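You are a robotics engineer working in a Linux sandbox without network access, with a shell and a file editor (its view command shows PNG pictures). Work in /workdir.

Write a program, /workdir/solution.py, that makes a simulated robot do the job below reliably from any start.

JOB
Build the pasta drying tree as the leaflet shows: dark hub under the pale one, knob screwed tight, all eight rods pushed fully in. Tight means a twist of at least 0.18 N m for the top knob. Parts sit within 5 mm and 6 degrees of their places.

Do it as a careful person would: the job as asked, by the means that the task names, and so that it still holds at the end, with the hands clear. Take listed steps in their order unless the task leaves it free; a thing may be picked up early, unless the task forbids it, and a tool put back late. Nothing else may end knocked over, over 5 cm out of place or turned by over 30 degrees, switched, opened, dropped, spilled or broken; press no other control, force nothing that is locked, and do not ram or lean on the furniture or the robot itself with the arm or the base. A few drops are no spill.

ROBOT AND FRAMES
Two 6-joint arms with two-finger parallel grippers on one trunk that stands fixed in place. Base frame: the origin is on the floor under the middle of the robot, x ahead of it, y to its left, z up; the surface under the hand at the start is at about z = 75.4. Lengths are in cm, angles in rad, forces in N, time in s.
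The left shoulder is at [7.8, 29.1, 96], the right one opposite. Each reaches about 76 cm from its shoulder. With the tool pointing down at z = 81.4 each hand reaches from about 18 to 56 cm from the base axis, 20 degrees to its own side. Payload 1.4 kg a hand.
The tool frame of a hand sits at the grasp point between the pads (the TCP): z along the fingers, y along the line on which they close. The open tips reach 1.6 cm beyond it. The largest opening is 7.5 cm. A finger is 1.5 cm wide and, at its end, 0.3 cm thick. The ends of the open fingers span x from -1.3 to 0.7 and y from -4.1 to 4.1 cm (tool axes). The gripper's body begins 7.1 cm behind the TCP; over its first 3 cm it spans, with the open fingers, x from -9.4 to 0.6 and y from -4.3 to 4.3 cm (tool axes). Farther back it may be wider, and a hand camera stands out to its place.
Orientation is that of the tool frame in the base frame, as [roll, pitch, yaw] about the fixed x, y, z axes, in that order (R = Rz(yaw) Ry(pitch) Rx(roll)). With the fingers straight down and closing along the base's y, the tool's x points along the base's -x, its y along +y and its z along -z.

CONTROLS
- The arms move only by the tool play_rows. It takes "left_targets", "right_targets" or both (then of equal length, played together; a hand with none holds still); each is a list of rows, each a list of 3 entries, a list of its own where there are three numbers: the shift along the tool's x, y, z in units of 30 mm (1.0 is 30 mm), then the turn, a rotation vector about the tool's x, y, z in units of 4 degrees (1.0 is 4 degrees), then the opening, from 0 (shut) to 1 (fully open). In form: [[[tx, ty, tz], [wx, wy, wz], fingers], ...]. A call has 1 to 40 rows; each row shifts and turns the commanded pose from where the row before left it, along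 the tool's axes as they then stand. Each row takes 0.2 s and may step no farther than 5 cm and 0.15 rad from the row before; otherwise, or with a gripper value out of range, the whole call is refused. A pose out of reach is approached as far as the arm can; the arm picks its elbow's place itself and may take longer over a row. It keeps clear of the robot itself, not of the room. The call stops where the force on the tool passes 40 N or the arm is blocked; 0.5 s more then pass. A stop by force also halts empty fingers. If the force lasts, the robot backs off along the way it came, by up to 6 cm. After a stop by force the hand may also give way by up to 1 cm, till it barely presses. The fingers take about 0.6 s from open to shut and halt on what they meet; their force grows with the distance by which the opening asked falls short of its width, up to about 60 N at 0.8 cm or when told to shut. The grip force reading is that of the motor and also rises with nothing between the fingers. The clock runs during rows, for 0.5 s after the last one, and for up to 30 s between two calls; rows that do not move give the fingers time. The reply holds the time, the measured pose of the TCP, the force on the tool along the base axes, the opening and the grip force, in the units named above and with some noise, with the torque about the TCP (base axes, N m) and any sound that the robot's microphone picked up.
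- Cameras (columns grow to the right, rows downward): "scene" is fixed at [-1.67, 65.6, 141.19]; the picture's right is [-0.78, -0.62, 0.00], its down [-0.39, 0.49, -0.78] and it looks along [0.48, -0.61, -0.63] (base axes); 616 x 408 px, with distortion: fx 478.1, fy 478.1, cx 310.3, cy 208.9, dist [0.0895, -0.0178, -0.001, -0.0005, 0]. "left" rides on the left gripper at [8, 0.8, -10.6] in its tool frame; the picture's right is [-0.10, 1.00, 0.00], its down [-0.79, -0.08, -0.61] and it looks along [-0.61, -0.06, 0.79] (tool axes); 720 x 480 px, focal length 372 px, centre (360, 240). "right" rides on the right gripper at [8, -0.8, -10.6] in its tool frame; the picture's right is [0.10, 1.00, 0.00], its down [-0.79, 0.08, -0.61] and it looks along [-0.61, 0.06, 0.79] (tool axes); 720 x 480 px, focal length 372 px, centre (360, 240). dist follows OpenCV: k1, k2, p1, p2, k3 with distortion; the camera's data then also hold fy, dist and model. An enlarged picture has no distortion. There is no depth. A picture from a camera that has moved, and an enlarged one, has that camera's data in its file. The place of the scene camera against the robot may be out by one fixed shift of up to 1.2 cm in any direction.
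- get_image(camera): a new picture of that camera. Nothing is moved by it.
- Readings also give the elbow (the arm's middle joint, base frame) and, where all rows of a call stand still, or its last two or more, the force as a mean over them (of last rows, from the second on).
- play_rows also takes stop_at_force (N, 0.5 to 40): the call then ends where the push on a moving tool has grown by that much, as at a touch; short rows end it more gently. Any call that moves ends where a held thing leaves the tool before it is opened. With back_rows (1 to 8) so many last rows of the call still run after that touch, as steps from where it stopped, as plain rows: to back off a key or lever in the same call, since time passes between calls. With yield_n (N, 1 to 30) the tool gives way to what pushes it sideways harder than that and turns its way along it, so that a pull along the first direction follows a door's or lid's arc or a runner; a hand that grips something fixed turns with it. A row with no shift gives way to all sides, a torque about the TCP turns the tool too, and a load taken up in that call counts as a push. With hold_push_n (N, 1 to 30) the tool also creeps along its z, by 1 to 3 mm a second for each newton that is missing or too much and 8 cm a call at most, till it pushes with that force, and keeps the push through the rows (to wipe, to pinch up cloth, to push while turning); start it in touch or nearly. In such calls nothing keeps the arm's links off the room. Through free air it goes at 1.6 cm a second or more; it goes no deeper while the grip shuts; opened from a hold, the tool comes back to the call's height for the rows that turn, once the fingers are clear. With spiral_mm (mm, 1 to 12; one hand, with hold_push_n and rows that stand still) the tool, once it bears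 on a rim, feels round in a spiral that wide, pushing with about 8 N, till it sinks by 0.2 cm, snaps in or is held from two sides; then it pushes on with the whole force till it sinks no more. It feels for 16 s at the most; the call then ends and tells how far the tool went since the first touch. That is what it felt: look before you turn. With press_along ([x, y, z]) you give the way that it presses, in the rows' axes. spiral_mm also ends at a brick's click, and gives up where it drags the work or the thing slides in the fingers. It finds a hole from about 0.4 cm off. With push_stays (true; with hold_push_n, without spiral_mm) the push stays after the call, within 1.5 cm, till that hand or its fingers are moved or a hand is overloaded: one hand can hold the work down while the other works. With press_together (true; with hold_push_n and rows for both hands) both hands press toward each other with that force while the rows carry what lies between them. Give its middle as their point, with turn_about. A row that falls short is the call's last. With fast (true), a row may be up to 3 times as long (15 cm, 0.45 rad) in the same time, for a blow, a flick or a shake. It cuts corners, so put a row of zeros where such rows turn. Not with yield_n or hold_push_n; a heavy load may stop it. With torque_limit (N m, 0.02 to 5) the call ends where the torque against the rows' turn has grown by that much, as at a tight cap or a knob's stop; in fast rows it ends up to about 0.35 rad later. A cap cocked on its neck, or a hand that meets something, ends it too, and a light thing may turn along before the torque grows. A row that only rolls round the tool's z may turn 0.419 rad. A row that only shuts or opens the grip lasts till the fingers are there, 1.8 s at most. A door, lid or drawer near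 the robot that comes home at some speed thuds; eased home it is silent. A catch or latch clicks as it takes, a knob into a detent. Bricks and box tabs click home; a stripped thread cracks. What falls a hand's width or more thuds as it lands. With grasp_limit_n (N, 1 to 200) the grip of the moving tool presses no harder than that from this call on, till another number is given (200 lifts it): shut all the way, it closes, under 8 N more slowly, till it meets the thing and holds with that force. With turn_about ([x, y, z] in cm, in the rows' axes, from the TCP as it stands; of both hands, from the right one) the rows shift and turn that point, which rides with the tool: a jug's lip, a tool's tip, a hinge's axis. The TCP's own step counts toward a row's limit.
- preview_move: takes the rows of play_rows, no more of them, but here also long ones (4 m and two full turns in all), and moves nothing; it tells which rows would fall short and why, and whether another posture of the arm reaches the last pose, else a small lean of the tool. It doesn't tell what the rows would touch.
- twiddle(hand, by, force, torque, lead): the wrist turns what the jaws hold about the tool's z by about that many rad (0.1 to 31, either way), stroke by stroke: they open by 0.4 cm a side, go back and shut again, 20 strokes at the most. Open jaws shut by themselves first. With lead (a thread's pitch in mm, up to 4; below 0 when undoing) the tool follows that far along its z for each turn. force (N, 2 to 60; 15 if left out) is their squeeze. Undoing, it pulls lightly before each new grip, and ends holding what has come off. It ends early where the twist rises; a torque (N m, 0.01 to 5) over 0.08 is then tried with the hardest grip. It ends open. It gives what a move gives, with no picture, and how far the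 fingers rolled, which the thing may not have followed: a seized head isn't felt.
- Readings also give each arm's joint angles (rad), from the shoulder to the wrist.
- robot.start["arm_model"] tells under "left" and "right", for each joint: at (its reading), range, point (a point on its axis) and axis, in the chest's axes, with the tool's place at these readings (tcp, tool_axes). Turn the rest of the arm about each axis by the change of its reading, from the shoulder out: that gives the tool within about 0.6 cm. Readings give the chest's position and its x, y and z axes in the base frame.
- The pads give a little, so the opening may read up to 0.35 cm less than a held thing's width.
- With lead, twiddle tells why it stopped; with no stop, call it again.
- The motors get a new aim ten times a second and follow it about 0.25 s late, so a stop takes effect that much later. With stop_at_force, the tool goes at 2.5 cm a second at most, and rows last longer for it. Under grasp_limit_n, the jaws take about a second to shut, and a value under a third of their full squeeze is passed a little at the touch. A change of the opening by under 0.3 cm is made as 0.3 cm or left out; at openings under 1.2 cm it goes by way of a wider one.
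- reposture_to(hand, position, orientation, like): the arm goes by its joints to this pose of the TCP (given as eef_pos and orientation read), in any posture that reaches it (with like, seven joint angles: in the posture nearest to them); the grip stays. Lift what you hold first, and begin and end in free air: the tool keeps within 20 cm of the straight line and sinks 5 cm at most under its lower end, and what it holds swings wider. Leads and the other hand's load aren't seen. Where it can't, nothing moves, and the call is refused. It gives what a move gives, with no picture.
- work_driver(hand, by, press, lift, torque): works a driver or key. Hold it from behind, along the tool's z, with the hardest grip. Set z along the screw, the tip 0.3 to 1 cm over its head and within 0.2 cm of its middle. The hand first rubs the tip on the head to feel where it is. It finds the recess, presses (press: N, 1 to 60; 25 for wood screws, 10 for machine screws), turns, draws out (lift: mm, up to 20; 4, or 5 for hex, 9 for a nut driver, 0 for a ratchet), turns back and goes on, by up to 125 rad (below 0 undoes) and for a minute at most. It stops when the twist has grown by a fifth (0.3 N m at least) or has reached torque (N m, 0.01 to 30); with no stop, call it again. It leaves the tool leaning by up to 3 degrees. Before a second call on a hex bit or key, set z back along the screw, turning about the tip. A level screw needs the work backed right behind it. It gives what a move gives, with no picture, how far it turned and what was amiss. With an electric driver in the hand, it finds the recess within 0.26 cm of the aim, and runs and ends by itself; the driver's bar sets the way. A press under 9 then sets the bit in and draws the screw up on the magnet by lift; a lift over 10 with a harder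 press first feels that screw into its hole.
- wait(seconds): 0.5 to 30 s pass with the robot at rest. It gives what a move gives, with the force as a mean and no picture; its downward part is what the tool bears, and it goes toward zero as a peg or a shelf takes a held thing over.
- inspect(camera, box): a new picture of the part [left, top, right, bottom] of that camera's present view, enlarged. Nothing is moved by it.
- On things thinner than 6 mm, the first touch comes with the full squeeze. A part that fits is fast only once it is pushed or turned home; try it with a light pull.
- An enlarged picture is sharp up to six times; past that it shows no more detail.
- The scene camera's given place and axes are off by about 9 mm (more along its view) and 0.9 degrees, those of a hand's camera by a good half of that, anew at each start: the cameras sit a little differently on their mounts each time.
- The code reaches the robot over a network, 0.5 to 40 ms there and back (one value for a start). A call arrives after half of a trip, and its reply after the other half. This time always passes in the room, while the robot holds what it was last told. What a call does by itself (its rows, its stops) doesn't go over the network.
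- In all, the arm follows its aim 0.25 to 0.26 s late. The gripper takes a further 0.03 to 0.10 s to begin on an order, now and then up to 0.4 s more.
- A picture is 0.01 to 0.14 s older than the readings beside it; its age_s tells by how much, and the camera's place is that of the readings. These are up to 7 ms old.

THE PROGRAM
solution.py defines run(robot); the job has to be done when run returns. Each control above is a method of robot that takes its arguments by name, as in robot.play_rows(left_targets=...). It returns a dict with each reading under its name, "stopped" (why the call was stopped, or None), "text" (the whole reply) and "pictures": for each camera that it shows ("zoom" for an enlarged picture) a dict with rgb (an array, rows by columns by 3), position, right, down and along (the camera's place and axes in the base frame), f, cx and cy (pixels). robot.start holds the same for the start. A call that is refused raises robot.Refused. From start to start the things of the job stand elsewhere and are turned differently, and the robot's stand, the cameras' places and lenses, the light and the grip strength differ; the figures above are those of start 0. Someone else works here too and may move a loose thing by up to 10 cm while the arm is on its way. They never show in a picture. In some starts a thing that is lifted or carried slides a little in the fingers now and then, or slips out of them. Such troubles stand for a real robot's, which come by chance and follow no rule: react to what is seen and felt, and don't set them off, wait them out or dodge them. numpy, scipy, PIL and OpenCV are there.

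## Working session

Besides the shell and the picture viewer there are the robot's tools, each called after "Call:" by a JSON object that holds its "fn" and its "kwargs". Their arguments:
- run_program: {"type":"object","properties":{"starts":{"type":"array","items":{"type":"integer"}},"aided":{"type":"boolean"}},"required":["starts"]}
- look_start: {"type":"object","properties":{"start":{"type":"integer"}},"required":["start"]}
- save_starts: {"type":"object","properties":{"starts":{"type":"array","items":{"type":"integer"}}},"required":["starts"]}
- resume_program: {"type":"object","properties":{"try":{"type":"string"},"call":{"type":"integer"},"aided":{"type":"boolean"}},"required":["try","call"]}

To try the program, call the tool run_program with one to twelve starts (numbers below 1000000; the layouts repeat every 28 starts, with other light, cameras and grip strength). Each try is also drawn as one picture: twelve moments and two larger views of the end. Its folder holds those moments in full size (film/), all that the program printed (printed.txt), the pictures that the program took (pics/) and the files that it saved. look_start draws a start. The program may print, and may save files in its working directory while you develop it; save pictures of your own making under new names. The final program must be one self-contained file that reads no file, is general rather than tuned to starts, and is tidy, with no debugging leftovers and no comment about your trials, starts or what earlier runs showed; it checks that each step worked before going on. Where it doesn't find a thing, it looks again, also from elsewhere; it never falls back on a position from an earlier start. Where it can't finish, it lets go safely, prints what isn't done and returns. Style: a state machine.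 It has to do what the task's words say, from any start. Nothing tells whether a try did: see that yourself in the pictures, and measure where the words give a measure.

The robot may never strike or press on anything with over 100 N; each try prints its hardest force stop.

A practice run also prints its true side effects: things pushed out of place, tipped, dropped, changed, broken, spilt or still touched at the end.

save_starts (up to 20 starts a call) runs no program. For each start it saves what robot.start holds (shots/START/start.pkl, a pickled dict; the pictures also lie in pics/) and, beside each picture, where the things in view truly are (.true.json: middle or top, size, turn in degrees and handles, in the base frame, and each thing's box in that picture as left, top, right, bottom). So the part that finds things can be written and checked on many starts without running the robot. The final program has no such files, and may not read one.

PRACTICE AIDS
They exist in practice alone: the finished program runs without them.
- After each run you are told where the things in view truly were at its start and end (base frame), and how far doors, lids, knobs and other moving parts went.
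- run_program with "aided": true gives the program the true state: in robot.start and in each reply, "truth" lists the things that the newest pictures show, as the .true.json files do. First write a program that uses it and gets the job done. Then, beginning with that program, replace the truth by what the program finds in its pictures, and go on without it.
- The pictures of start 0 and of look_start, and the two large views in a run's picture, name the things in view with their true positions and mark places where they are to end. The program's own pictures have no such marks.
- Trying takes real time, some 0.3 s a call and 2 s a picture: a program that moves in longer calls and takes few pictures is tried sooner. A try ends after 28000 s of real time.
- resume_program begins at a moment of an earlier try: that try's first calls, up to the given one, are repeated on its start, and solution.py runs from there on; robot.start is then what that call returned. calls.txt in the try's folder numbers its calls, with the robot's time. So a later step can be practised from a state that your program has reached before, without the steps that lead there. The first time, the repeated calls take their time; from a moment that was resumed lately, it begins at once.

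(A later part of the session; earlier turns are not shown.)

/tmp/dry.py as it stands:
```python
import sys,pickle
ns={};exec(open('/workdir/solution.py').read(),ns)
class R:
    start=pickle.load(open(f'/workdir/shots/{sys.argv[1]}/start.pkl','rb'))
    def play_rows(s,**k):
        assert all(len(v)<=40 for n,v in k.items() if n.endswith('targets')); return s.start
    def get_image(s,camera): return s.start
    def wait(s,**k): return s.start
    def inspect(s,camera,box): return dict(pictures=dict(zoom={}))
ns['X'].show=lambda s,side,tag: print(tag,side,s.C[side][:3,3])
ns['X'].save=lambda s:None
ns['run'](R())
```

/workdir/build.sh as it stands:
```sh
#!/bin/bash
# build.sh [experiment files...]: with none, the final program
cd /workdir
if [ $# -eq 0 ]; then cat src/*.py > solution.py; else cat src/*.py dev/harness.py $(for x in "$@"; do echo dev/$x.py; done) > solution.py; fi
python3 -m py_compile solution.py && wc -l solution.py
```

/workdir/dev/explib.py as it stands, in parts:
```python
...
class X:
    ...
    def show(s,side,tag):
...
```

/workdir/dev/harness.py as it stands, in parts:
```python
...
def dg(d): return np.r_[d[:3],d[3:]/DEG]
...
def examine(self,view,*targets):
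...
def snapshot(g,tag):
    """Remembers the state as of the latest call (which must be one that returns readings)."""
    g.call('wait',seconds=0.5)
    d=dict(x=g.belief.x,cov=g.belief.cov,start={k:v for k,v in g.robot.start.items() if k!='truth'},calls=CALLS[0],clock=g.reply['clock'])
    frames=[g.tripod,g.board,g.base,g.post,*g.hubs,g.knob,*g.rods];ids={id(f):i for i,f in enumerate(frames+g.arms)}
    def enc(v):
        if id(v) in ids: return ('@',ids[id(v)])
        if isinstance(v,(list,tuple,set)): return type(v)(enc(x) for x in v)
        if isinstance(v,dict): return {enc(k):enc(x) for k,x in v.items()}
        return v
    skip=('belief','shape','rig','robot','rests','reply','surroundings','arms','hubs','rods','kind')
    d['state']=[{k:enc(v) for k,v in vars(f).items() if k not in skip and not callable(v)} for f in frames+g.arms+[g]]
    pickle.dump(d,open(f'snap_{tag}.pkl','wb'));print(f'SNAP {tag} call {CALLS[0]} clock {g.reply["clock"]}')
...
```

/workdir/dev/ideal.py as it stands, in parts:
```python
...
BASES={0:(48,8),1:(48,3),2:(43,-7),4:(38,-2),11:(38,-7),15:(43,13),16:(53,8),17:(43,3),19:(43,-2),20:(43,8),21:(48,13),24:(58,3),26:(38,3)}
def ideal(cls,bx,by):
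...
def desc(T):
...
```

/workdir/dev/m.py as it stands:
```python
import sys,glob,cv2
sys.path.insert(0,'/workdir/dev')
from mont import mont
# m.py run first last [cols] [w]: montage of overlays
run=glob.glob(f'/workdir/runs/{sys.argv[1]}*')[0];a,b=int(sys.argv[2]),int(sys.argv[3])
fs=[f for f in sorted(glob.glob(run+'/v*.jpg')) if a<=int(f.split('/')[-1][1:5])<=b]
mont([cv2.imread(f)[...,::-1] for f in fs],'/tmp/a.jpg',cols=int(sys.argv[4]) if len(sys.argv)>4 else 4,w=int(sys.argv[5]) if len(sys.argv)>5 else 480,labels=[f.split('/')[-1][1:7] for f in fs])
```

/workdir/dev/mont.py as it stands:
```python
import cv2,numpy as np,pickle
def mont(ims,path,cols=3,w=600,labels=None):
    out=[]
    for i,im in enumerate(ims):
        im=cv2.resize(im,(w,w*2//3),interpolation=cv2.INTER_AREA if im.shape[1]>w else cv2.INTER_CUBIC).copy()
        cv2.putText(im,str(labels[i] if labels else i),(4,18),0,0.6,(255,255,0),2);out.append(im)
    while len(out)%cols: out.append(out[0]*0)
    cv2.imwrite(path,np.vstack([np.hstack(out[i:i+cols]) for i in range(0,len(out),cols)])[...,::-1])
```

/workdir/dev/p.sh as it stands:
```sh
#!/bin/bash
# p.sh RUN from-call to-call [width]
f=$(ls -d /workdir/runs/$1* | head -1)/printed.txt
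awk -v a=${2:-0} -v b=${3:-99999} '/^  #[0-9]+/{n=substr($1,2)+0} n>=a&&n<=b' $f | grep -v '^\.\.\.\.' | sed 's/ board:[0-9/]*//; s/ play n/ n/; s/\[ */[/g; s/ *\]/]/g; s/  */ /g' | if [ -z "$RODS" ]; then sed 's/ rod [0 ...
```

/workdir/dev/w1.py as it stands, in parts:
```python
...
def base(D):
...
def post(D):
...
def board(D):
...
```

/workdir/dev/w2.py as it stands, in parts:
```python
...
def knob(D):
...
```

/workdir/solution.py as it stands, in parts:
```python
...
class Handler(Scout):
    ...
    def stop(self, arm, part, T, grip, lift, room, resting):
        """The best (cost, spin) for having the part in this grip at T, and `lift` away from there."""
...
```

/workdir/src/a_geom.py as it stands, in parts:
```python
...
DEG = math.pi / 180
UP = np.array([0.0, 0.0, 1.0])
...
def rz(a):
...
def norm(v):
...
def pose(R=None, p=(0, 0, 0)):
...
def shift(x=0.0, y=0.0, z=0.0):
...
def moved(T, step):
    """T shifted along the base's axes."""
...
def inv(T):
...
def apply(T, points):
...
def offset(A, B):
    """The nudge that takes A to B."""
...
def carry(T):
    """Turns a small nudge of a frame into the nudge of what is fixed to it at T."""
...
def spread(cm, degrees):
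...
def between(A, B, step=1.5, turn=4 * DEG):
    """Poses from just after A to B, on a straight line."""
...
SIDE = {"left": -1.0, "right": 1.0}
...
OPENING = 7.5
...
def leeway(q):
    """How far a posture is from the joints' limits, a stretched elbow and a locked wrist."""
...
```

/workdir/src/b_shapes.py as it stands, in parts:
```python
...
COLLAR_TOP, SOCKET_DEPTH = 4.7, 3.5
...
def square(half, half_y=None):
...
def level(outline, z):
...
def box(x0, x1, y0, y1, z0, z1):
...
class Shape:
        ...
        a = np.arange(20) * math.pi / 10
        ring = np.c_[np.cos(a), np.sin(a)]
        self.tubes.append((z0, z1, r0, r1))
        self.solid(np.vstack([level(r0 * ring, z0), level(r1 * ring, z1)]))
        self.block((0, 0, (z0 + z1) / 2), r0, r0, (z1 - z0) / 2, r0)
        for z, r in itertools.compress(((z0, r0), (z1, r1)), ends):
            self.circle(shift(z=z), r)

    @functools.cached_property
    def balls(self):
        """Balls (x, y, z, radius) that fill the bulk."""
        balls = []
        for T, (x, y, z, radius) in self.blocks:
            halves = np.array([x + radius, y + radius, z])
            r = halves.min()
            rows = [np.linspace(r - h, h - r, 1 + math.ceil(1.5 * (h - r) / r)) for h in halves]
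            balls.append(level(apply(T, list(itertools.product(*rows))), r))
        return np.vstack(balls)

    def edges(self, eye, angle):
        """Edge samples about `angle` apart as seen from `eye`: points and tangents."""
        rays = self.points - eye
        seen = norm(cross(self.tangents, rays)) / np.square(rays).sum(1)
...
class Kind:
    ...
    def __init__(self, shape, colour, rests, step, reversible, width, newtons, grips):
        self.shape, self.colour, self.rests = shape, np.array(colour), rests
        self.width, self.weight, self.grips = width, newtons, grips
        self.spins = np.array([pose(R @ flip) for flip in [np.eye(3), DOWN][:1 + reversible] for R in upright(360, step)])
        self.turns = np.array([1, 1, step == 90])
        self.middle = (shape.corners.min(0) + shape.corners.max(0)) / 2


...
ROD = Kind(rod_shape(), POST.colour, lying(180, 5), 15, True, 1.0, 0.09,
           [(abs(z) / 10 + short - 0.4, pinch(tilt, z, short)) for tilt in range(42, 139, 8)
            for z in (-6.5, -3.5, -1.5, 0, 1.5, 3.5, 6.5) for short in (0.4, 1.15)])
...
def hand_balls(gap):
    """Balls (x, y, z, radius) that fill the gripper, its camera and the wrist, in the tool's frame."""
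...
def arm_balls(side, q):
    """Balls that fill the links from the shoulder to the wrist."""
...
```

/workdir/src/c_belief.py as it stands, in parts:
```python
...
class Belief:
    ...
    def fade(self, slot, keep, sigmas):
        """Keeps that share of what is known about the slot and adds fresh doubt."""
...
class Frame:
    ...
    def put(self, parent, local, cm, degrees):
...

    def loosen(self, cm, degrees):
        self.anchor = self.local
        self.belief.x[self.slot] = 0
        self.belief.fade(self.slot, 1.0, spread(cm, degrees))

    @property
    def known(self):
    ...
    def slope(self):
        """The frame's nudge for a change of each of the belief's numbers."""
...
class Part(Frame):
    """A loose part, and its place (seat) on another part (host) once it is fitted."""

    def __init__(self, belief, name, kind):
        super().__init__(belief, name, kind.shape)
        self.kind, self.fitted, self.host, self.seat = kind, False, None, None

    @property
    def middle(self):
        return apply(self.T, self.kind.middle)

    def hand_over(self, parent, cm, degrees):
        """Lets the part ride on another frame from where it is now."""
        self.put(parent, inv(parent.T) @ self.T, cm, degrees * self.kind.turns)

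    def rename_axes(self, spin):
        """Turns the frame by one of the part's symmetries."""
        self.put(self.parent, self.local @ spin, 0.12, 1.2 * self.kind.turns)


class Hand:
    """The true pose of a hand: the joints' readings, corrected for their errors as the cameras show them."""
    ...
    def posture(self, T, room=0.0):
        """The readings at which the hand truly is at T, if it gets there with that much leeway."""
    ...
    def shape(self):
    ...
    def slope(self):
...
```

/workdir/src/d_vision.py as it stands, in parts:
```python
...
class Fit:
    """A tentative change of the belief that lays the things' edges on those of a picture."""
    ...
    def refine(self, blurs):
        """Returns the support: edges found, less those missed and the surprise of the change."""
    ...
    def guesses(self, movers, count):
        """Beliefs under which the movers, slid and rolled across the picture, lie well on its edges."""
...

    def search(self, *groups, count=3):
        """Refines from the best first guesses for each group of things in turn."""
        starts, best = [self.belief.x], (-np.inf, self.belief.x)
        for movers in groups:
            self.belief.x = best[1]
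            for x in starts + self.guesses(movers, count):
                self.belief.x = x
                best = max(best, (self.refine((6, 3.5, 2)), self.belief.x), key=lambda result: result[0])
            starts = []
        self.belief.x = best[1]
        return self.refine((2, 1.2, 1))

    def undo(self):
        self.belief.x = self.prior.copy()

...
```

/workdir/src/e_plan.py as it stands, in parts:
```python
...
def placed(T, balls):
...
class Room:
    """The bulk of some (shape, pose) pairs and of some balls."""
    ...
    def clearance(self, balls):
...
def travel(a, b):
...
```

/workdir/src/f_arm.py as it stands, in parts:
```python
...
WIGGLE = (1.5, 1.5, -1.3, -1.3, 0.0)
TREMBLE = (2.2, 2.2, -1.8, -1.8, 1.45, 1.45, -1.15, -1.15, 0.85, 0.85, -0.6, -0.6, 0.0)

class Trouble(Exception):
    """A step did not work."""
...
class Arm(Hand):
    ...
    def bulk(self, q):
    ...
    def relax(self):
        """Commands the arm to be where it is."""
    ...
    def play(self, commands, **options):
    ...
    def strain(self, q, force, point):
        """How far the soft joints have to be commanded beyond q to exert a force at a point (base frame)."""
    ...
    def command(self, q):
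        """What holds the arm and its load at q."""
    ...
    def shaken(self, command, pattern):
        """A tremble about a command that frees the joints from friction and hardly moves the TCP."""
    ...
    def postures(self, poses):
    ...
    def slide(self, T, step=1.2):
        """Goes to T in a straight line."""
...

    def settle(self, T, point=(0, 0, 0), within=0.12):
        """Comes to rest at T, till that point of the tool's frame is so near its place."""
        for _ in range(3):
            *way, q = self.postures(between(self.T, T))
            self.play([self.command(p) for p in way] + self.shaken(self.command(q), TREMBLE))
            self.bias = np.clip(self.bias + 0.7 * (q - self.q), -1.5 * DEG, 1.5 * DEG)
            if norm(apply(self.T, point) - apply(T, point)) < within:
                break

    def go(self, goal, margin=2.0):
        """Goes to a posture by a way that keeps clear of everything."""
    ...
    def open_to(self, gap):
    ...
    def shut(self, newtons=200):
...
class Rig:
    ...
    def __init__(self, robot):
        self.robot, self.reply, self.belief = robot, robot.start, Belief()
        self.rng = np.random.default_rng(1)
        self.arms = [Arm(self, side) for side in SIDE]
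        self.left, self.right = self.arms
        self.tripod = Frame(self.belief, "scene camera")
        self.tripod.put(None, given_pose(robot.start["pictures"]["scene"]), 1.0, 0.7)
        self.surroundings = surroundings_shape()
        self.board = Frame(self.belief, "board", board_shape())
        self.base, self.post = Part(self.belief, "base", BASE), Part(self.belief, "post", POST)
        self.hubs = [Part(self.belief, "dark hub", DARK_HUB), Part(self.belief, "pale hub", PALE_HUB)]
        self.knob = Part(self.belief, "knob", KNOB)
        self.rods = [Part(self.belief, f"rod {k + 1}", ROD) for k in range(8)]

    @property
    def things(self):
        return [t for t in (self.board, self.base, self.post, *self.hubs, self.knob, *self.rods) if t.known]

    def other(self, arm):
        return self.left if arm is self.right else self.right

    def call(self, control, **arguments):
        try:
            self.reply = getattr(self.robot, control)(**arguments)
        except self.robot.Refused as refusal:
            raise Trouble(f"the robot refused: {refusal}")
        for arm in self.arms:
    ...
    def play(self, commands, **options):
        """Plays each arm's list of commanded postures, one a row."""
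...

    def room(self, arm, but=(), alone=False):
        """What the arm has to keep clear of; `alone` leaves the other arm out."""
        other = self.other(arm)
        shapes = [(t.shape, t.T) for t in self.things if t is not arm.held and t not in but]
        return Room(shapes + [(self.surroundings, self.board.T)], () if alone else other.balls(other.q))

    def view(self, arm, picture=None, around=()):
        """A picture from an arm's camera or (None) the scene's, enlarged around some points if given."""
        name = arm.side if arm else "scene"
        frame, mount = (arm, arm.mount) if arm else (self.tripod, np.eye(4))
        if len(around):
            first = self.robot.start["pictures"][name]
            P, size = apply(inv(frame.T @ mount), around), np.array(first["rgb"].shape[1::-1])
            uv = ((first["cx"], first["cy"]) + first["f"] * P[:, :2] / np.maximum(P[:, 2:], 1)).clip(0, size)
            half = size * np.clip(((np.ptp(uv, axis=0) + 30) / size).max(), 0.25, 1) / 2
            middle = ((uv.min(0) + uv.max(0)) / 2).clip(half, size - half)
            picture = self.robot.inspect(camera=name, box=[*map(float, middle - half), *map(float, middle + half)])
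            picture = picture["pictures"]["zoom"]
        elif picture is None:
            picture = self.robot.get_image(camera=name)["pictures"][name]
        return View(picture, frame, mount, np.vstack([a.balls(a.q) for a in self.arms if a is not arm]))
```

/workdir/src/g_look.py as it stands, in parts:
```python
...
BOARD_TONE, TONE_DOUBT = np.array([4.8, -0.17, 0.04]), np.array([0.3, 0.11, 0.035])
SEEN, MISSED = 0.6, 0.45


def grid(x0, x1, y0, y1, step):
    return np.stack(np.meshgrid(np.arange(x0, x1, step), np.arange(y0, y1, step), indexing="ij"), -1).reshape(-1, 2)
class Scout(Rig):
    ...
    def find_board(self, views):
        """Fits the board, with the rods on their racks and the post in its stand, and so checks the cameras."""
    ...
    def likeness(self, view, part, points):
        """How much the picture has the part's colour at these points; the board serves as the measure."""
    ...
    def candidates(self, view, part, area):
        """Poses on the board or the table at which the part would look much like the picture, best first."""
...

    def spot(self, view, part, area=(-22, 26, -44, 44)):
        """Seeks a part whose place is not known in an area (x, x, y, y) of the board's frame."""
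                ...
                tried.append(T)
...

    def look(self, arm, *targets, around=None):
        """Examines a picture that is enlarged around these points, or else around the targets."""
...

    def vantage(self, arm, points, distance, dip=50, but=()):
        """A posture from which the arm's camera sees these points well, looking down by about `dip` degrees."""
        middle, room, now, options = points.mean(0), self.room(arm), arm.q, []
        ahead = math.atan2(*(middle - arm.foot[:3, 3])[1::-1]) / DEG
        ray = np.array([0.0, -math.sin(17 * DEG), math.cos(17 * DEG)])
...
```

```bash
cd /workdir && ls runs/011_start0/film | head -30; cat > /tmp/an.py <<'E'
import sys;sys.path.insert(0,'/workdir/dev')
from lib import *
e=[e for e in pickle.load(open(f'runs/011_start0/log.pkl','rb')) if e['call']==25][0]
B=[np.vstack([placed(T,hand_balls(g)),arm_balls(s,q)]) for s,q,T,g in zip(SIDE,e['q'],e['T'],(7.5,1.7))]
d=norm(B[0][:,None,:3]-B[1][:,:3])-B[0][:,3:]-B[1][:,3]
for k in np.argsort(d,axis=None)[:5]:
    i,j=np.unravel_index(k,d.shape);print(d[i,j].round(2),i,j,B[0][i],B[1][j],apply(inv(e['T'][0]),B[0][i,:3]),apply(inv(e['T'][1]),B[1][j,:3]))
print(e['T'][0],e['T'][1])
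E
python3 /tmp/an.py; python3 dev/m.py 011_start0 21 32 3 640
```

```text
00_0s.png
01_14s.png
02_26s.png
03_45s.png
04_57s.png
05_70s.png
06_82s.png
07_95s.png
08_109s.png
09_130s.png
10_145s.png
11_159s.png
2.99 43 66 [43.93 14.18 95.21  1.05] [42.15 11.93 99.11  0.8 ] [-3.41 -4.8  -4.2 ] [ 0.   3.6 -6.2]
3.02 41 46 [45.24 14.24 95.95  1.05] [44.18 10.23 98.96  1.05] [-4.91 -4.8  -4.2 ] [-0.4  1.9 -4.2]
3.14 41 66 [45.24 14.24 95.95  1.05] [42.15 11.93 99.11  0.8 ] [-4.91 -4.8  -4.2 ] [ 0.   3.6 -6.2]
3.15 41 38 [45.24 14.24 95.95  1.05] [45.65  9.91 98.22  0.71] [-4.91 -4.8  -4.2 ] [-0.06  1.56 -2.6 ]
3.29 45 66 [42.62 14.11 94.47  1.05] [42.15 11.93 99.11  0.8 ] [-1.91 -4.8  -4.2 ] [ 0.   3.6 -6.2]
[[-0.87  0.28  0.4  44.02]
 [-0.04  0.77 -0.64 15.06]
 [-0.49 -0.57 -0.66 88.03]
 [ 0.    0.    0.    1.  ]] [[-0.24  0.    0.97 48.15]
 [ 0.03  1.    0.01  8.37]
 [-0.97  0.03 -0.24 97.48]
 [ 0.    0.    0.    1.  ]]
```

View /workdir/runs/011_start0/film.png

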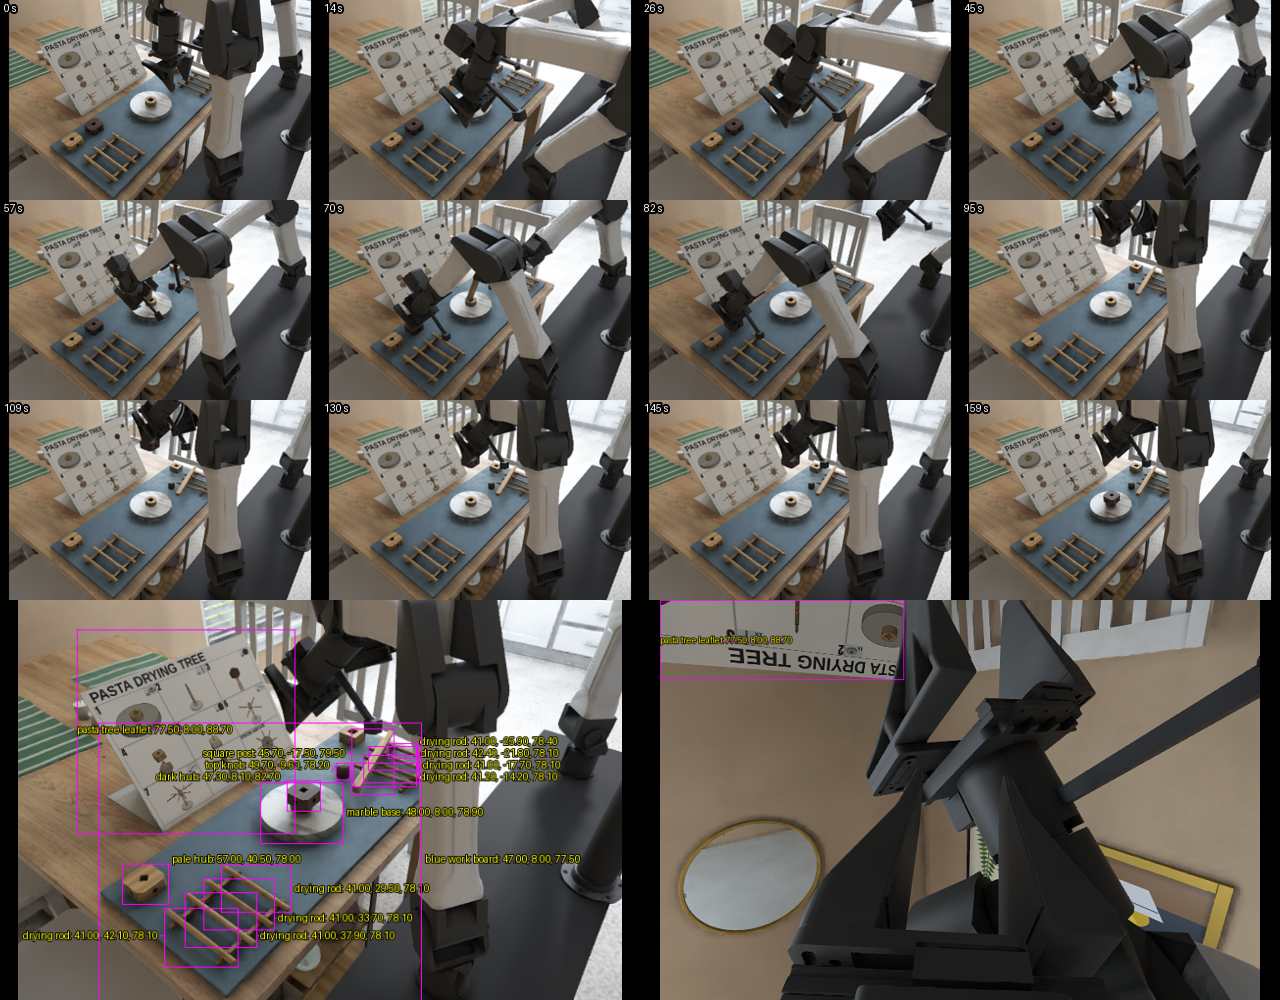

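```bash
cd /workdir && python3 dev/m.py 011_start0 18 27 3 500
```

```text
(no output)
```

View /tmp/a.jpg

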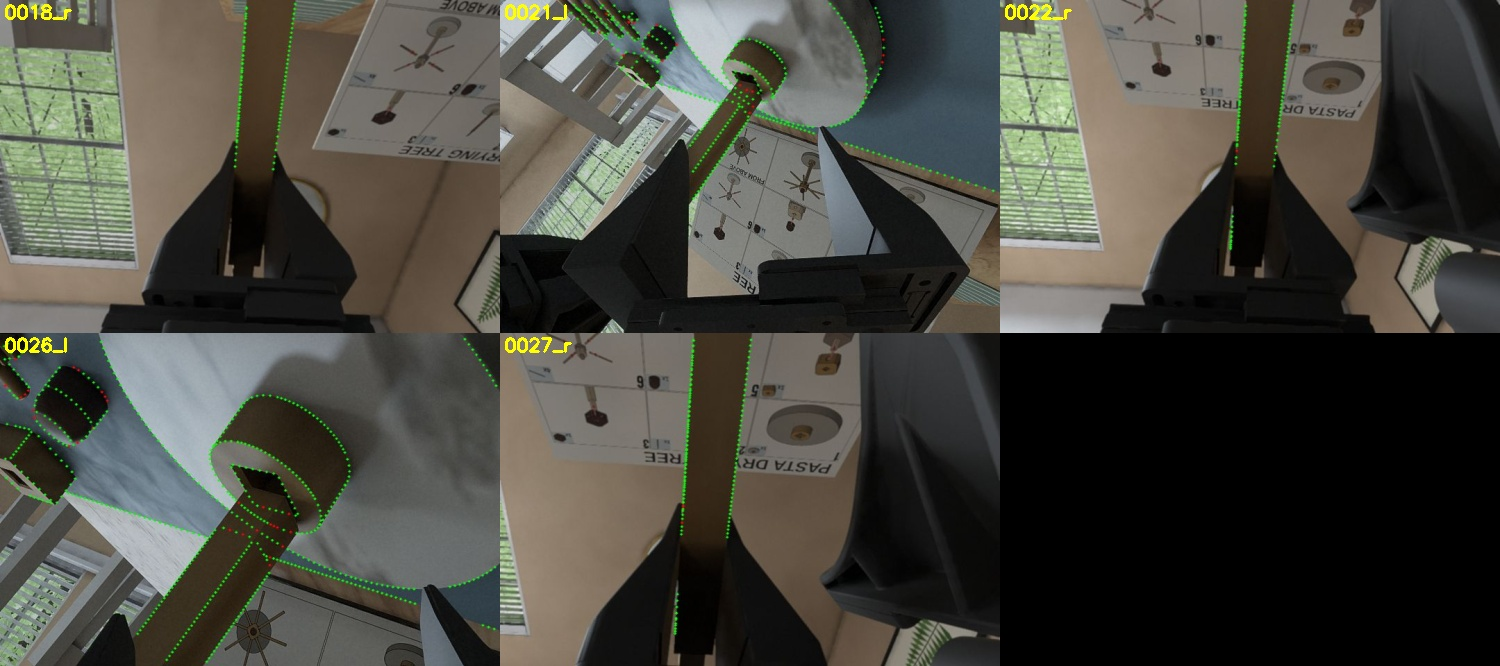

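```bash
cd /workdir
python3 - <<'E'
s=open('src/c_belief.py').read()
s=s.replace('''    def loosen(self, cm, degrees):
        self.anchor = self.local
        self.belief.x[self.slot] = 0
        self.belief.fade(self.slot, 1.0, spread(cm, degrees))
''','''    def loosen(self, cm, degrees, along_parent=False):
        """Allows for a move of about that size since the frame was last seen."""
        self.anchor = self.local
        self.belief.x[self.slot] = 0
        C = carry(self.anchor) if along_parent else np.eye(6)
        self.belief.cov[self.slot, self.slot] += C * spread(cm, degrees) ** 2 @ C.T
''')
s=s.replace('''        self.put(self.parent, self.local @ spin, 0.12, 1.2 * self.kind.turns)
''','''        C, self.anchor = carry(spin), self.local @ spin
        self.belief.x[self.slot] = 0
        self.belief.cov[self.slot] = C @ self.belief.cov[self.slot]
        self.belief.cov[:, self.slot] = self.belief.cov[:, self.slot] @ C.T
''')
s=s.replace('''        self.kind, self.fitted, self.host, self.seat = kind, False, None, None
''','''        self.kind, self.fitted, self.host, self.seat = kind, False, None, None

    @property
    def error(self):
        """The nudge from the seat to where the part is."""
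        return offset(self.host.T @ self.seat, self.T)

    @property
    def tip(self):
        return apply(self.T, self.kind.tip)

    def doubt(self):
        """How unsure the tip's place against the host is."""
        J = carry(shift(*self.kind.tip)) @ (self.slope() - carry(inv(self.host.T) @ self.T) @ self.host.slope())
        return math.sqrt(np.trace(J[:3] @ self.belief.cov @ J[:3].T))
''').replace('''    @property
    def middle(self):
        return apply(self.T, self.kind.middle)

''','')
open('src/c_belief.py','w').write(s)

s=open('src/b_shapes.py').read()
s=s.replace('''        self.middle = (shape.corners.min(0) + shape.corners.max(0)) / 2
''','''        self.middle, self.tip = (shape.corners.min(0) + shape.corners.max(0)) / 2, shape.corners[:, 2].min() * UP
''')
s=s.replace('''    @functools.cached_property
    def balls(self):''','''    @functools.cached_property
    def slender(self):
        size = np.ptp(self.corners, axis=0)
        return size[2] > 4 * size[0]

    @functools.cached_property
    def balls(self):''')
open('src/b_shapes.py','w').write(s)

s=open('src/d_vision.py').read()
s=s.replace('''    def search(self, *groups, count=3):''','''    def slips(self, thing):
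        """Beliefs under which a slender thing lies farther along its own axis, which its flanks do not show."""
        cov, k = self.belief.cov, thing.slot.start + 2
        reach = round(3 * math.sqrt(cov[k, k]) / 0.4) if thing.shape.slender else 0
        return [self.belief.x + cov[k] / cov[k, k] * 0.4 * i for i in range(-reach, reach + 1) if i]

    def search(self, *groups, count=3):''')
old=s[s.index("        starts, best = [self.belief.x]"):s.index("    def undo(")]
s=s.replace(old,'''        def best_of(starts, blurs):
            results = []
            for self.belief.x in starts:
                results.append((self.refine(blurs), self.belief.x))
            self.belief.x = max(results, key=lambda result: result[0])[1]

        for movers in groups:
            best_of([self.belief.x] + self.guesses(movers, count), (6, 3.5, 2))
            if len(movers) == 1 and self.slips(movers[0]):
                best_of([self.belief.x] + self.slips(movers[0]), (2, 2))
        return self.refine((2, 1.2, 1))

''')
open('src/d_vision.py','w').write(s)

s=open('src/f_arm.py').read()
s=s.replace("TREMBLE = (2.2, 2.2, -1.8, -1.8, 1.45, 1.45, -1.15, -1.15, 0.85, 0.85, -0.6, -0.6, 0.0)","TREMBLE = (*np.repeat([-2.7, 2.2, -1.8, 1.45, -1.15, 0.85, -0.6], 2), 0.0)")
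a=s.index("    def settle(");b=s.index("    def go(")
s=s[:a]+'''    def settle(self, T, point=(0, 0, 0), within=0.15):
        """Comes to rest at T, till that point of the tool's frame is so near its place."""
        for _ in range(3):
            *way, q = self.postures(between(self.T, T))
            self.play([self.command(p) for p in way] + self.shaken(self.command(q), TREMBLE))
            if norm(offset(self.T, T)[:3]) > 0.9:
                raise Trouble(f"something is in the {self.side} hand's way")
            self.bias = self.bias + 0.6 * (q - self.q)
            if norm(apply(self.T, point) - apply(T, point)) < within:
                break

'''+s[b:]
s=s.replace('''    def view(self, arm, picture=None, around=()):''','''    def view(self, arm, picture=None, around=()):''')
s=s.replace('''        self.rods = [Part(self.belief, f"rod {k + 1}", ROD) for k in range(8)]
''','''        self.rods = [Part(self.belief, f"rod {k + 1}", ROD) for k in range(8)]
        self.parts = [self.base, self.post, *self.hubs, self.knob, *self.rods]
''').replace("(self.board, self.base, self.post, *self.hubs, self.knob, *self.rods) if t.known","(self.board, *self.parts) if t.known")
open('src/f_arm.py','w').write(s)

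s=open('src/g_look.py').read()
a=s.index("    def spot(");b=s.index("    def look(")
s=s[:a]+'''    def spot(self, view, part, area=WHOLE_TABLE, not_at=()):
        """Seeks a part whose place is not known in an area (x, x, y, y) of the board's frame."""
        part.anchor, tried, best = None, [], (SEEN, None)
        others = self.things
        room = Room([(t.shape, t.T) for t in others])
        doubt = ((0.5, 0.5, 0.02), (0.05, 0.05, 10)) if part is self.base else (0.5, 12 * part.kind.turns)
        for T in self.candidates(view, part, area):
            place = apply(T, part.kind.middle)
            if len(tried) > 11 or sum(norm(place - p) < 2 for p in tried) > 5 or any(norm(place - p) < 2 for p in not_at):
                continue
            part.put(self.board, T, *doubt)
            if room.clearance(placed(part.T, part.shape.balls)[len(part.shape.balls) // 2:][:1]) < -0.6:
                continue
            tried.append(place)
            fit = Fit(self.belief, view, [part], others)
            fit.refine((4, 2.5, 1.5, 1))
            merit = fit.found.get(part, 0) / (fit.sought.get(part, 0) + 5) - 0.005 * fit.cost
            balls = placed(part.T, part.shape.balls)
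            if merit > best[0] and room.clearance(balls) > -0.7 and self.likeness(view, part, balls[:, :3]).mean() > 0.15:
                best = (merit, part.local)
            fit.undo()
        part.anchor = None
        if best[1] is not None:
            part.put(self.board, best[1], *doubt)
            self.examine(view, part)
        return part.known

'''+s[b:]
s=s.replace("SEEN, MISSED = 0.6, 0.45\n","SEEN, MISSED = 0.6, 0.45\nWHOLE_TABLE = (-24, 28, -50, 50)\nLOOKOUTS = [(x, y, 0.0) for x in (-6, 16) for y in (-38, -22, -7, 7, 22, 38)]\n")
s=s.replace("def vantage(self, arm, points, distance, dip=50, but=()):","def vantage(self, arm, points, distance, dip=50, but=(), busy=()):")
s=s.replace('''        middle, room, now, options = points.mean(0), self.room(arm), arm.q, []
''','''        middle, room, now, options = points.mean(0), self.room(arm, busy=busy), arm.q, []
''')
s+='''
    def watch(self, points, distance, dip, but=()):
        """Brings the camera that is best placed for it to look at these points; returns its arm."""
        for arm in sorted(self.arms, key=lambda a: norm(points.mean(0) - a.foot[:3, 3])):
            try:
                self.make_way(arm, level(points, 8.0))
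                arm.go(self.vantage(arm, points, distance, dip, but))
                return arm
            except Trouble:
                continue
        raise Trouble("no camera has a place to look from")

    def make_way(self, arm, balls):
        """Sends the other arm to rest if it is idle and near these balls."""
        other = self.other(arm)
        if other.opening > 0 and travel(other.q, other.rest) > 3 and Room([], other.balls(other.q)).clearance(balls) < 5:
            other.go(other.rest)

    def confirm(self, part):
        """Finds a loose part anew from nearby, which also shows how it is turned."""
        x, y, _ = apply(part.local, part.kind.middle)
        middle = apply(part.T, COLLAR_TOP * UP if part is self.base else part.kind.middle)
        points = apply(part.T, part.shape.balls[:, :3]) if part.shape.slender else middle + box(-2, 2, -2, 2, -1, 1)
        arm = self.watch(points, 30 if part is self.post else 21, 60)
        self.look(arm)
        around = np.vstack([points, middle + box(-4, 4, -4, 4, -2, 2)])
        return self.spot(self.view(arm, around=around), part, (x - 3, x + 3, y - 3, y + 3))

    def seek(self, part):
        """Searches for a loose part, from the places nearest to where it was last."""
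        last = apply(inv(self.board.T) @ part.T, part.kind.middle) if part.known else np.zeros(3)
        part.anchor, wrong = None, []
        for place in [*self.arms, None, *sorted(LOOKOUTS, key=lambda p: norm(p - last))]:
            try:
                eye = self.watch(apply(self.board.T, place + box(-5, 5, -5, 5, 0, 1)), 30, 65) if type(place) is tuple else place
                view = self.view(eye)
                self.examine(view)
                if self.spot(view, part, not_at=wrong):
                    guess = apply(part.local, part.kind.middle)
                    if self.confirm(part):
                        return
                    wrong.append(guess)
            except Trouble:
                part.anchor = None
        raise Trouble(f"the {part.name} is nowhere to be seen")
'''
open('src/g_look.py','w').write(s)
s=open('src/f_arm.py').read()
old=s[s.index("    def room(self"):s.index("    def view(self")]
s=s.replace(old,'''    def room(self, arm, but=(), alone=False, busy=()):
        """What the arm has to keep clear of: the other arm too, unless `alone`, and that at its `busy` postures."""
        other = self.other(arm)
        shapes = [(t.shape, t.T) for t in self.things if t is not arm.held and t not in but]
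        balls = [] if alone else np.vstack([other.balls(other.q)] + [other.balls(q, OPENING) for q in busy])
        return Room(shapes + [(self.surroundings, self.board.T)], balls)

''')
open('src/f_arm.py','w').write(s)
E
cat > src/h_grip.py <<'E'
# ---------------------------------------------------------------- choosing grips, taking and releasing

STANDOFF, JAW_ROOM, HOVER = 4.5, 1.9, 3.0


def cheapest(options, whole_cost):
    """The best (cost, result) of some (least cost, option) pairs; a whole cost is worked out only where it matters."""
    best = (np.inf, None)
    for least, option in sorted(options, key=lambda pair: pair[0]):
        if least >= best[0]:
            break
        best = min(best, whole_cost(least, option), key=lambda pair: pair[0])
    return best


def cramp(q):
    return 0.08 / (leeway(q) + 0.02)


def jaw_gap(part):
    return min(OPENING, part.kind.width + JAW_ROOM)


def ease(arm, room, poses, gap):
    """What it costs the hand to be at these poses: infinite where it does not get there or touches something."""
    cost = 0.0
    for T in poses:
        q = arm.posture(T, 0.04)
        if q is None:
            return np.inf
        balls = arm.balls(q, gap)
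        balls[:, 3] += np.minimum(0.05 * norm(balls[:, :3] - T[:3, 3]), 0.8)
        clear = room.clearance(balls)
        if clear < 0.05:
            return np.inf
        cost = max(cost, cramp(q) + 0.1 / (min(clear, 1.0) + 0.1))
    return cost


class Station:
    """A pose at which a part is taken or left, the way out of it, and what each grip costs there."""

    def __init__(self, rig, part, T, lift, resting=True):
        self.part, self.T, self.lift, self.resting = part, T, lift, resting
        self.room, self.known = rig.room(rig.left, but=[part], alone=True), {}

    def spins(self, arm, grip):
        """(least cost, spin) for the part's symmetries under which the arm reaches the grip."""
        key = arm, grip.tobytes()
        if key not in self.known:
            self.known[key] = []
            for spin, tool in zip(self.part.kind.spins, self.T @ self.part.kind.spins @ grip):
                slant = 5 * tool[2, 1] ** 2 * self.resting
                q = arm.posture(tool, 0.04) if tool[2, 2] < 0.5 and slant < 1.5 else None
                if q is not None:
                    self.known[key].append((slant + cramp(q), (spin, slant)))
        return self.known[key]

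    def least(self, arm, grip):
        return min((cost for cost, _ in self.spins(arm, grip)), default=np.inf)

    def best(self, arm, grip):
        def whole_cost(_, option):
            spin, slant = option
            tool = self.T @ spin @ grip
            poses = [tool, moved(tool, self.lift), tool @ shift(z=-STANDOFF)]
            return slant + ease(arm, self.room, poses, jaw_gap(self.part)), spin
        key = grip.tobytes(), arm
        if key not in self.known:
            self.known[key] = cheapest(self.spins(arm, grip), whole_cost)
        return self.known[key]


def link(holds, *stations):
    """The best (cost, (arm, grip)) of some (cost, arm, grip) holds that serves at all these stations."""
    def total(cost, arm, grip, price):
        for station in stations:
            cost += price(station, arm, grip) if cost < np.inf else 0.0
        return cost

    options = [(total(*hold, Station.least), hold) for hold in holds]
    return cheapest(options, lambda _, hold: (total(*hold, lambda s, a, g: s.best(a, g)[0]), hold[1:]))


class Handler(Scout):
    """Takes parts and lets them go."""

    def holds(self, part):
        return [(cost, arm, grip) for arm in self.arms for cost, grip in part.kind.grips]

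    def source(self, part):
        return Station(self, part, part.T, UP * (6.0 if part is self.post else 2.0))

    def target(self, part):
        seat = part.host.T @ part.seat
        return Station(self, part, seat, seat[:3, 2] * (part.depth + HOVER), resting=False)

    def stopovers(self, part):
        """Free places on the board at which the part could lie, in no order."""
        room = Room([(t.shape, t.T) for t in self.things if t is not part])
        for _ in range(1500):
            R = part.kind.rests[self.rng.integers(len(part.kind.rests))]
            place = (*self.rng.uniform((-12, -33), (12, 33)), np.ptp(part.shape.corners @ R[2]) / 2)
            local = pose(R, place - R @ part.kind.middle)
            balls = placed(local, part.shape.balls)
            wide = placed(self.board.T, level(level(balls[:, :2], 2.6), 2.5))
            if (np.abs(balls[:, :2]) < (14, 36)).all() and room.clearance(wide) > 0:
                yield Station(self, part, self.board.T @ local, 2.0 * UP)

    def detour(self, part, holds, source=None):
        """The best (cost, ((arm, grip), stopover)) for getting a part to its seat with one change of grip."""
        target, best = self.target(part), (np.inf, None)
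        sources = [source] if source else []
        first = [hold for hold in holds if all(s.best(*hold[1:])[0] < np.inf for s in sources)]
        second = [hold for hold in self.holds(part) if target.best(*hold[1:])[0] < np.inf]
        for count, stopover in enumerate(self.stopovers(part)):
            if best[0] < 1.5 + count / 40:
                break
            cost, hold = link(first, stopover, *sources)
            if cost < best[0]:
                cost += link(second, stopover, target)[0]
                best = min(best, (cost, (hold, stopover)), key=lambda pair: pair[0])
        return best

    def bring(self, arm, T):
        """Moves a hand to a pose, with the other arm out of the way."""
        q = arm.postures([T])[0]
        self.make_way(arm, arm.bulk(q))
        arm.go(q)

    def grip_holds(self, arm, part):
        return abs(arm.gap - part.kind.width + 0.1) < 0.35

    def take(self, arm, part, grip):
        """Grips the part where the camera shows it, and lifts it. Returns False if it is not there."""
        arm.open_to(jaw_gap(part))
        self.bring(arm, part.T @ grip @ shift(z=-STANDOFF))
        part.loosen(0.3, 2 * part.kind.turns)
        if not self.look(arm, part, around=[]):
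            return False
        arm.settle(part.T @ grip, within=0.3)
        arm.shut()
        if not self.grip_holds(arm, part):
            raise Trouble(f"the fingers missed the {part.name}")
        lift, arm.held = self.source(part).lift, part
        part.hand_over(arm, 0.15, 1.5)
        arm.slide(moved(arm.T, lift), 0.8)
        return True

    def check_grip(self, arm, *eyes, around=()):
        """Finds the held part anew, as it may have slid or turned between the fingers."""
        part = arm.held
        part.loosen((0.9, 0.03, 0.9), (0.5, 5.0, 0.5), along_parent=True)
        seen = [self.look(eye, part, around=around if eye is not arm else ()) for eye in eyes if self.grip_holds(arm, part)]
        if not any(seen):
            raise Trouble(f"the {part.name} is not seen in the hand")

    def release(self, arm, parent, cm, degrees):
        """Opens the hand and draws it back."""
        part, arm.held = arm.held, None
        part.hand_over(parent, cm, degrees)
        arm.play([arm.command(arm.q)])
        arm.open_to(jaw_gap(part))
        arm.slide(arm.T @ shift(z=-STANDOFF))

    def lay_down(self, arm, stopover):
        part = arm.held
        part.rename_axes(inv(stopover.best(arm, inv(part.local))[1]))
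        self.bring(arm, moved(stopover.T, stopover.lift) @ inv(part.local))
        self.check_grip(arm, arm)
        arm.settle(moved(stopover.T, 0.4 * UP) @ inv(part.local), within=0.3)
        arm.slide(moved(stopover.T, -0.25 * UP) @ inv(part.local), 0.3)
        self.release(arm, self.board, 0.3, 3)
E
cat > src/i_fit.py <<'E'


# ---------------------------------------------------------------- fitting one part to another


def patch(T, half, heights):
    """Points round the z axis of T."""
    return apply(T, np.vstack([level(square(half), z) for z in heights]))


class Fitter(Handler):
    """Lines a held part up with its seat and pushes it home."""

    def tool_for(self, part, height):
        """The tool's pose that has the held part so far out of its seat."""
        return part.host.T @ part.seat @ shift(z=height) @ inv(part.local)

    def mouth(self, part):
        return part.host.T @ part.seat @ shift(*part.kind.tip) @ shift(z=part.depth)

    def sway(self):
        """Allows for the play of the post in its socket and for a nudge of the base."""
        self.base.loosen((0.1, 0.1, 0), (0, 0, 0.5))
        if self.post.fitted:
            self.post.loosen(0.01, (0.5, 0.5, 0.7))

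    def path_of(self, arm, part):
        seated = self.tool_for(part, 0.0)
        return arm.postures([seated, self.tool_for(part, part.depth / 2), seated @ shift(z=-STANDOFF)])

    def align(self, arm, part, helper):
        """Brings the part's tip just before the mouth of its seat, as both hands' cameras show the two."""
        self.sway()
        self.look(helper, part.host, around=[])
        self.check_grip(arm, helper, arm, around=patch(self.mouth(part), 2.5, (-3, 8)))
        for _ in range(3):
            goal = self.tool_for(part, part.depth + 0.6)
            arm.settle(goal, apply(part.local, part.kind.tip))
            self.look(helper, part, part.host, around=patch(self.mouth(part), 2.5, (-3, 4)))
            if part.doubt() < 0.12 and norm(offset(goal, self.tool_for(part, part.depth + 0.6))[:3]) < 0.25:
                return
            self.look(arm, part, around=[])
        raise Trouble(f"the {part.name} could not be lined up")

    def push_home(self, arm, part, newtons, step=0.9):
        """Feeds the part along its seat's axis, with more force where it sticks. Returns how far out it stays."""
        force, axis = 0.0, (part.host.T @ part.seat)[:3, 2]
        for _ in range(40):
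            height = part.error[2]
            q, = arm.postures([self.tool_for(part, max(height - step, -0.3))])
            arm.play(arm.shaken(arm.command(q) + arm.strain(q, -force * axis, part.tip), WIGGLE))
            if height - part.error[2] > 0.3:
                force = max(0.0, force - 1.5)
            elif force >= newtons:
                break
            else:
                force += 1.5
        return part.error[2]
E
python3 - <<'E'
s=open('/workdir/src/c_belief.py').read()
s=s.replace('''        self.kind, self.fitted, self.host, self.seat = kind, False, None, None
''','''        self.kind, self.fitted, self.host, self.seat, self.depth = kind, False, None, None, 0.0

    def assign(self, host, seat, depth):
        self.host, self.seat, self.depth = host, seat, depth
''').replace('''"""A loose part, and its place (seat) on another part (host) once it is fitted."""''','''"""A part, and its place (seat) on another part (host), which it enters by `depth` against its own z axis."""''')
open('/workdir/src/c_belief.py','w').write(s)
s=open('/workdir/dev/harness.py').read()
s=s.replace("'hubs','rods',","'hubs','rods','parts',")
open('/workdir/dev/harness.py','w').write(s)
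E
cat > dev/xlib.py <<'E'
def begin(robot,cls):
    g=cls(robot);V=[g.view(a,robot.start['pictures'][a.side if a else 'scene']) for a in (None,g.left,g.right)]
    ok=g.find_board(V);print('board',g.board.T[:3,3],len(ok))
    for a in g.arms: a.relax()
    g.base.put(g.board,shift(1),(.3,.3,.02),(.05,.05,3))
    for a in g.arms: a.go(a.rest)
    V=[g.view(a) for a in g.arms]
    for v in V: g.examine(v)
    for p in g.hubs+[g.knob]:
        any(g.spot(v,p) for v in (V if p is not g.knob else V[::-1]));print(p.name,p.known and p.local[:3,3])
    g.post.assign(g.base,shift(z=1.2),3.5);g.hubs[0].assign(g.post,shift(z=22.9),7.0);g.hubs[1].assign(g.post,pose(rz(45*DEG),(0,0,25.7)),4.2);g.knob.assign(g.post,shift(z=28.7),1.4)
    return g
def fetch(g,p):
    for i in range(6):
        if not p.known: g.seek(p)
        src=g.source(p);t=time.process_time();c,hold=link(g.holds(p),src,g.target(p));stop=None
        if hold is None: c,(hold,stop)=g.detour(p,g.holds(p),src)
        a,grip=hold;print('plan',p.name,c,a.side,stop and stop.T,time.process_time()-t)
        if not g.take(a,p,src.best(a,grip)[1]@grip): g.seek(p);continue
        g.check_grip(a,a)
        c,spin=g.target(p).best(a,inv(p.local))
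        if spin is None: g.lay_down(a,g.detour(p,[(0,a,inv(p.local))])[1][1]);continue
        p.rename_axes(inv(spin));return a
def present(g,a,p,dip):
    g.bring(a,g.tool_for(p,p.depth+HOVER));o=g.other(a)
    o.go(g.vantage(o,patch(g.mouth(p),1.5,(-1,2)),18,dip,busy=g.path_of(a,p)));g.align(a,p,o);print('aligned',dg(p.error),p.doubt())
def seat(g,p,dip):
    a=fetch(g,p);present(g,a,p,dip);h=g.push_home(a,p,4.5);print('pushed',dg(p.error));assert h<.3
    g.release(a,p.host,.05,1);p.put(p.host,p.seat,(.02,.02,.2),.7);p.fitted=True;g.sway();g.look(a,p,around=[]);g.look(g.other(a),p,around=patch(p.T,3,(-3,4)));print('seat',dg(p.error))
E
cat > dev/x3.py <<'E'
def experiment(robot):
    g=begin(robot,Fitter);L,R=g.arms
    print(g.confirm(g.base),g.base.local)
    seat(g,g.post,35);snapshot(g,'post')
    for h in g.hubs: seat(g,h,0);snapshot(g,h.name[0])
    k=g.knob;print(k.known and g.confirm(k),k.known and k.local)
    a=fetch(g,k);present(g,a,k,0);snapshot(g,'abovek')
    print(g.push_home(a,k,3,.5));snapshot(g,'onk')
E
./build.sh xlib x3 && cat > dev/t4.py <<'E'
from ideal import *
for n,(bx,by) in BASES.items():
  if n in(0,1,2,16,24):
    g=ideal(Handler,bx,by);s=f"{n} {bx},{by}"
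    for part,host,seat,depth in ((g.post,g.base,shift(z=1.2),3.5),(g.hubs[0],g.post,shift(z=22.9),7),(g.hubs[1],g.post,pose(rz(45*DEG),(0,0,25.7)),4.2),(g.knob,g.post,shift(z=28.7),1.4)):
        part.assign(host,seat,depth);src,tg=g.source(part),g.target(part)
        t=time.time();c,p=link(g.holds(part),src,tg)
        s+=f" | {part.name} {c:.1f} "+(f"{p[0].side[0]} {desc(part.T@src.best(*p)[1]@p[1])} > {desc(tg.T@tg.best(*p)[1]@p[1])}" if p else '')
        if not p:
            c,r=g.detour(part,g.holds(part),src)
            if r: p,st=r;p2=link(g.holds(part),st,tg)[1];s+=f"DETOUR {c:.1f} {p[0].side[0]} {desc(part.T@src.best(*p)[1]@p[1])} > {desc(st.T@st.best(*p)[1]@p[1])} at {st.T[:3,3]} then {p2[0].side[0]} {desc(st.T@st.best(*p2)[1]@p2[1])} > {desc(tg.T@tg.best(*p2)[1]@p2[1])}"
        s+=f" {time.time()-t:.0f}s"
        part.put(host,seat,.1,.1)
    print(s,flush=True)
E
cd dev && timeout 500 python3 t4.py
```

```text
1696 solution.py
0 48,8 | post 0.6 r az0 t76 r0 > az0 t76 r0 0s | dark hub 0.7 l az0 t42 r0 > az0 t42 r0 0s | pale hub 0.6 l az0 t42 r0 > az-45 t42 r0 0s | knob 0.6 l az-30 t48 r0 > az-30 t48 r0 0s
1 48,3 | post 0.6 r az0 t76 r0 > az0 t76 r0 0s | dark hub inf DETOUR 1.3 l az0 t18 r0 > az-10 t18 r0 at [44.13 17.87 78.  ] then l az-10 t51 r0 > az0 t51 r0 1s | pale hub 0.8 l az0 t42 r0 > az-45 t42 r0 0s | knob 0.6 l az-30 t48 r0 > az-30 t48 r0 0s
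2 43,-7 | post 0.6 r az0 t76 r0 > az0 t76 r0 0s | dark hub inf DETOUR 1.4 l az-90 t48 r0 > az45 t42 r-180 at [30.17  2.62 79.4 ] then l az-135 t27 r180 > az0 t63 r0 0s | pale hub 0.8 l az-90 t48 r0 > az-45 t48 r0 0s | knob 0.6 r az-15 t48 r0 > az30 t48 r0 0s
16 53,8 | post 0.5 r az0 t76 r0 > az0 t76 r0 0s | dark hub inf DETOUR 1.3 l az0 t42 r0 > az-10 t42 r0 at [49.13 22.87 78.  ] then l az-10 t51 r0 > az0 t51 r0 0s | pale hub inf DETOUR 1.3 l az0 t42 r0 > az-60 t42 r0 at [41.76 -7.98 78.  ] then l az-60 t51 r0 > az-45 t51 r0 0s | knob 0.6 l az-30 t48 r0 > az-30 t48 r0 0s
24 58,3 | post 0.5 r az0 t76 r0 > az0 t76 r0 0s | dark hub inf DETOUR 2.4 l az0 t42 r0 > az15 t48 r-180 at [46.24 -4.81 79.4 ] then r az15 t12 r0 > az0 t102 r0 1s | pale hub inf DETOUR 1.7 l az0 t42 r0 > az30 t48 r-180 at [46.17 11.38 79.4 ] then l az-150 t3 r180 > az-45 t87 r0 1s | knob inf DETOUR 1.5 r az0 t48 r0 > az-30 t42 r-180 at [45.61  4.44 78.2 ] then r az-30 t6 r180 > az30 t84 r0 1s
```

```bash
cd /workdir && ./build.sh xlib x3 && timeout 200 python3 dev/dry.py 18 | grep -v '^\.\.\.' | cut -c1-150 | tail -12
```

```text
1696 solution.py
    val = self.func(instance)
  File "solution.py", line 270, in slender
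    size = np.ptp(self.corners, axis=0)
    return _methods._ptp(a, axis=axis, out=out, **kwargs)
           ~~~~~~~~~~~~~^^^^^^^^^^^^^^^^^^^^^^^^^^^^^^^^^
    umr_maximum(a, axis, None, out, keepdims),
    ~~~~~~~~~~~^^^^^^^^^^^^^^^^^^^^^^^^^^^^^^
ValueError: zero-size array to reduction operation maximum which has no identity
wall 0 cpu 1 calls 0
```

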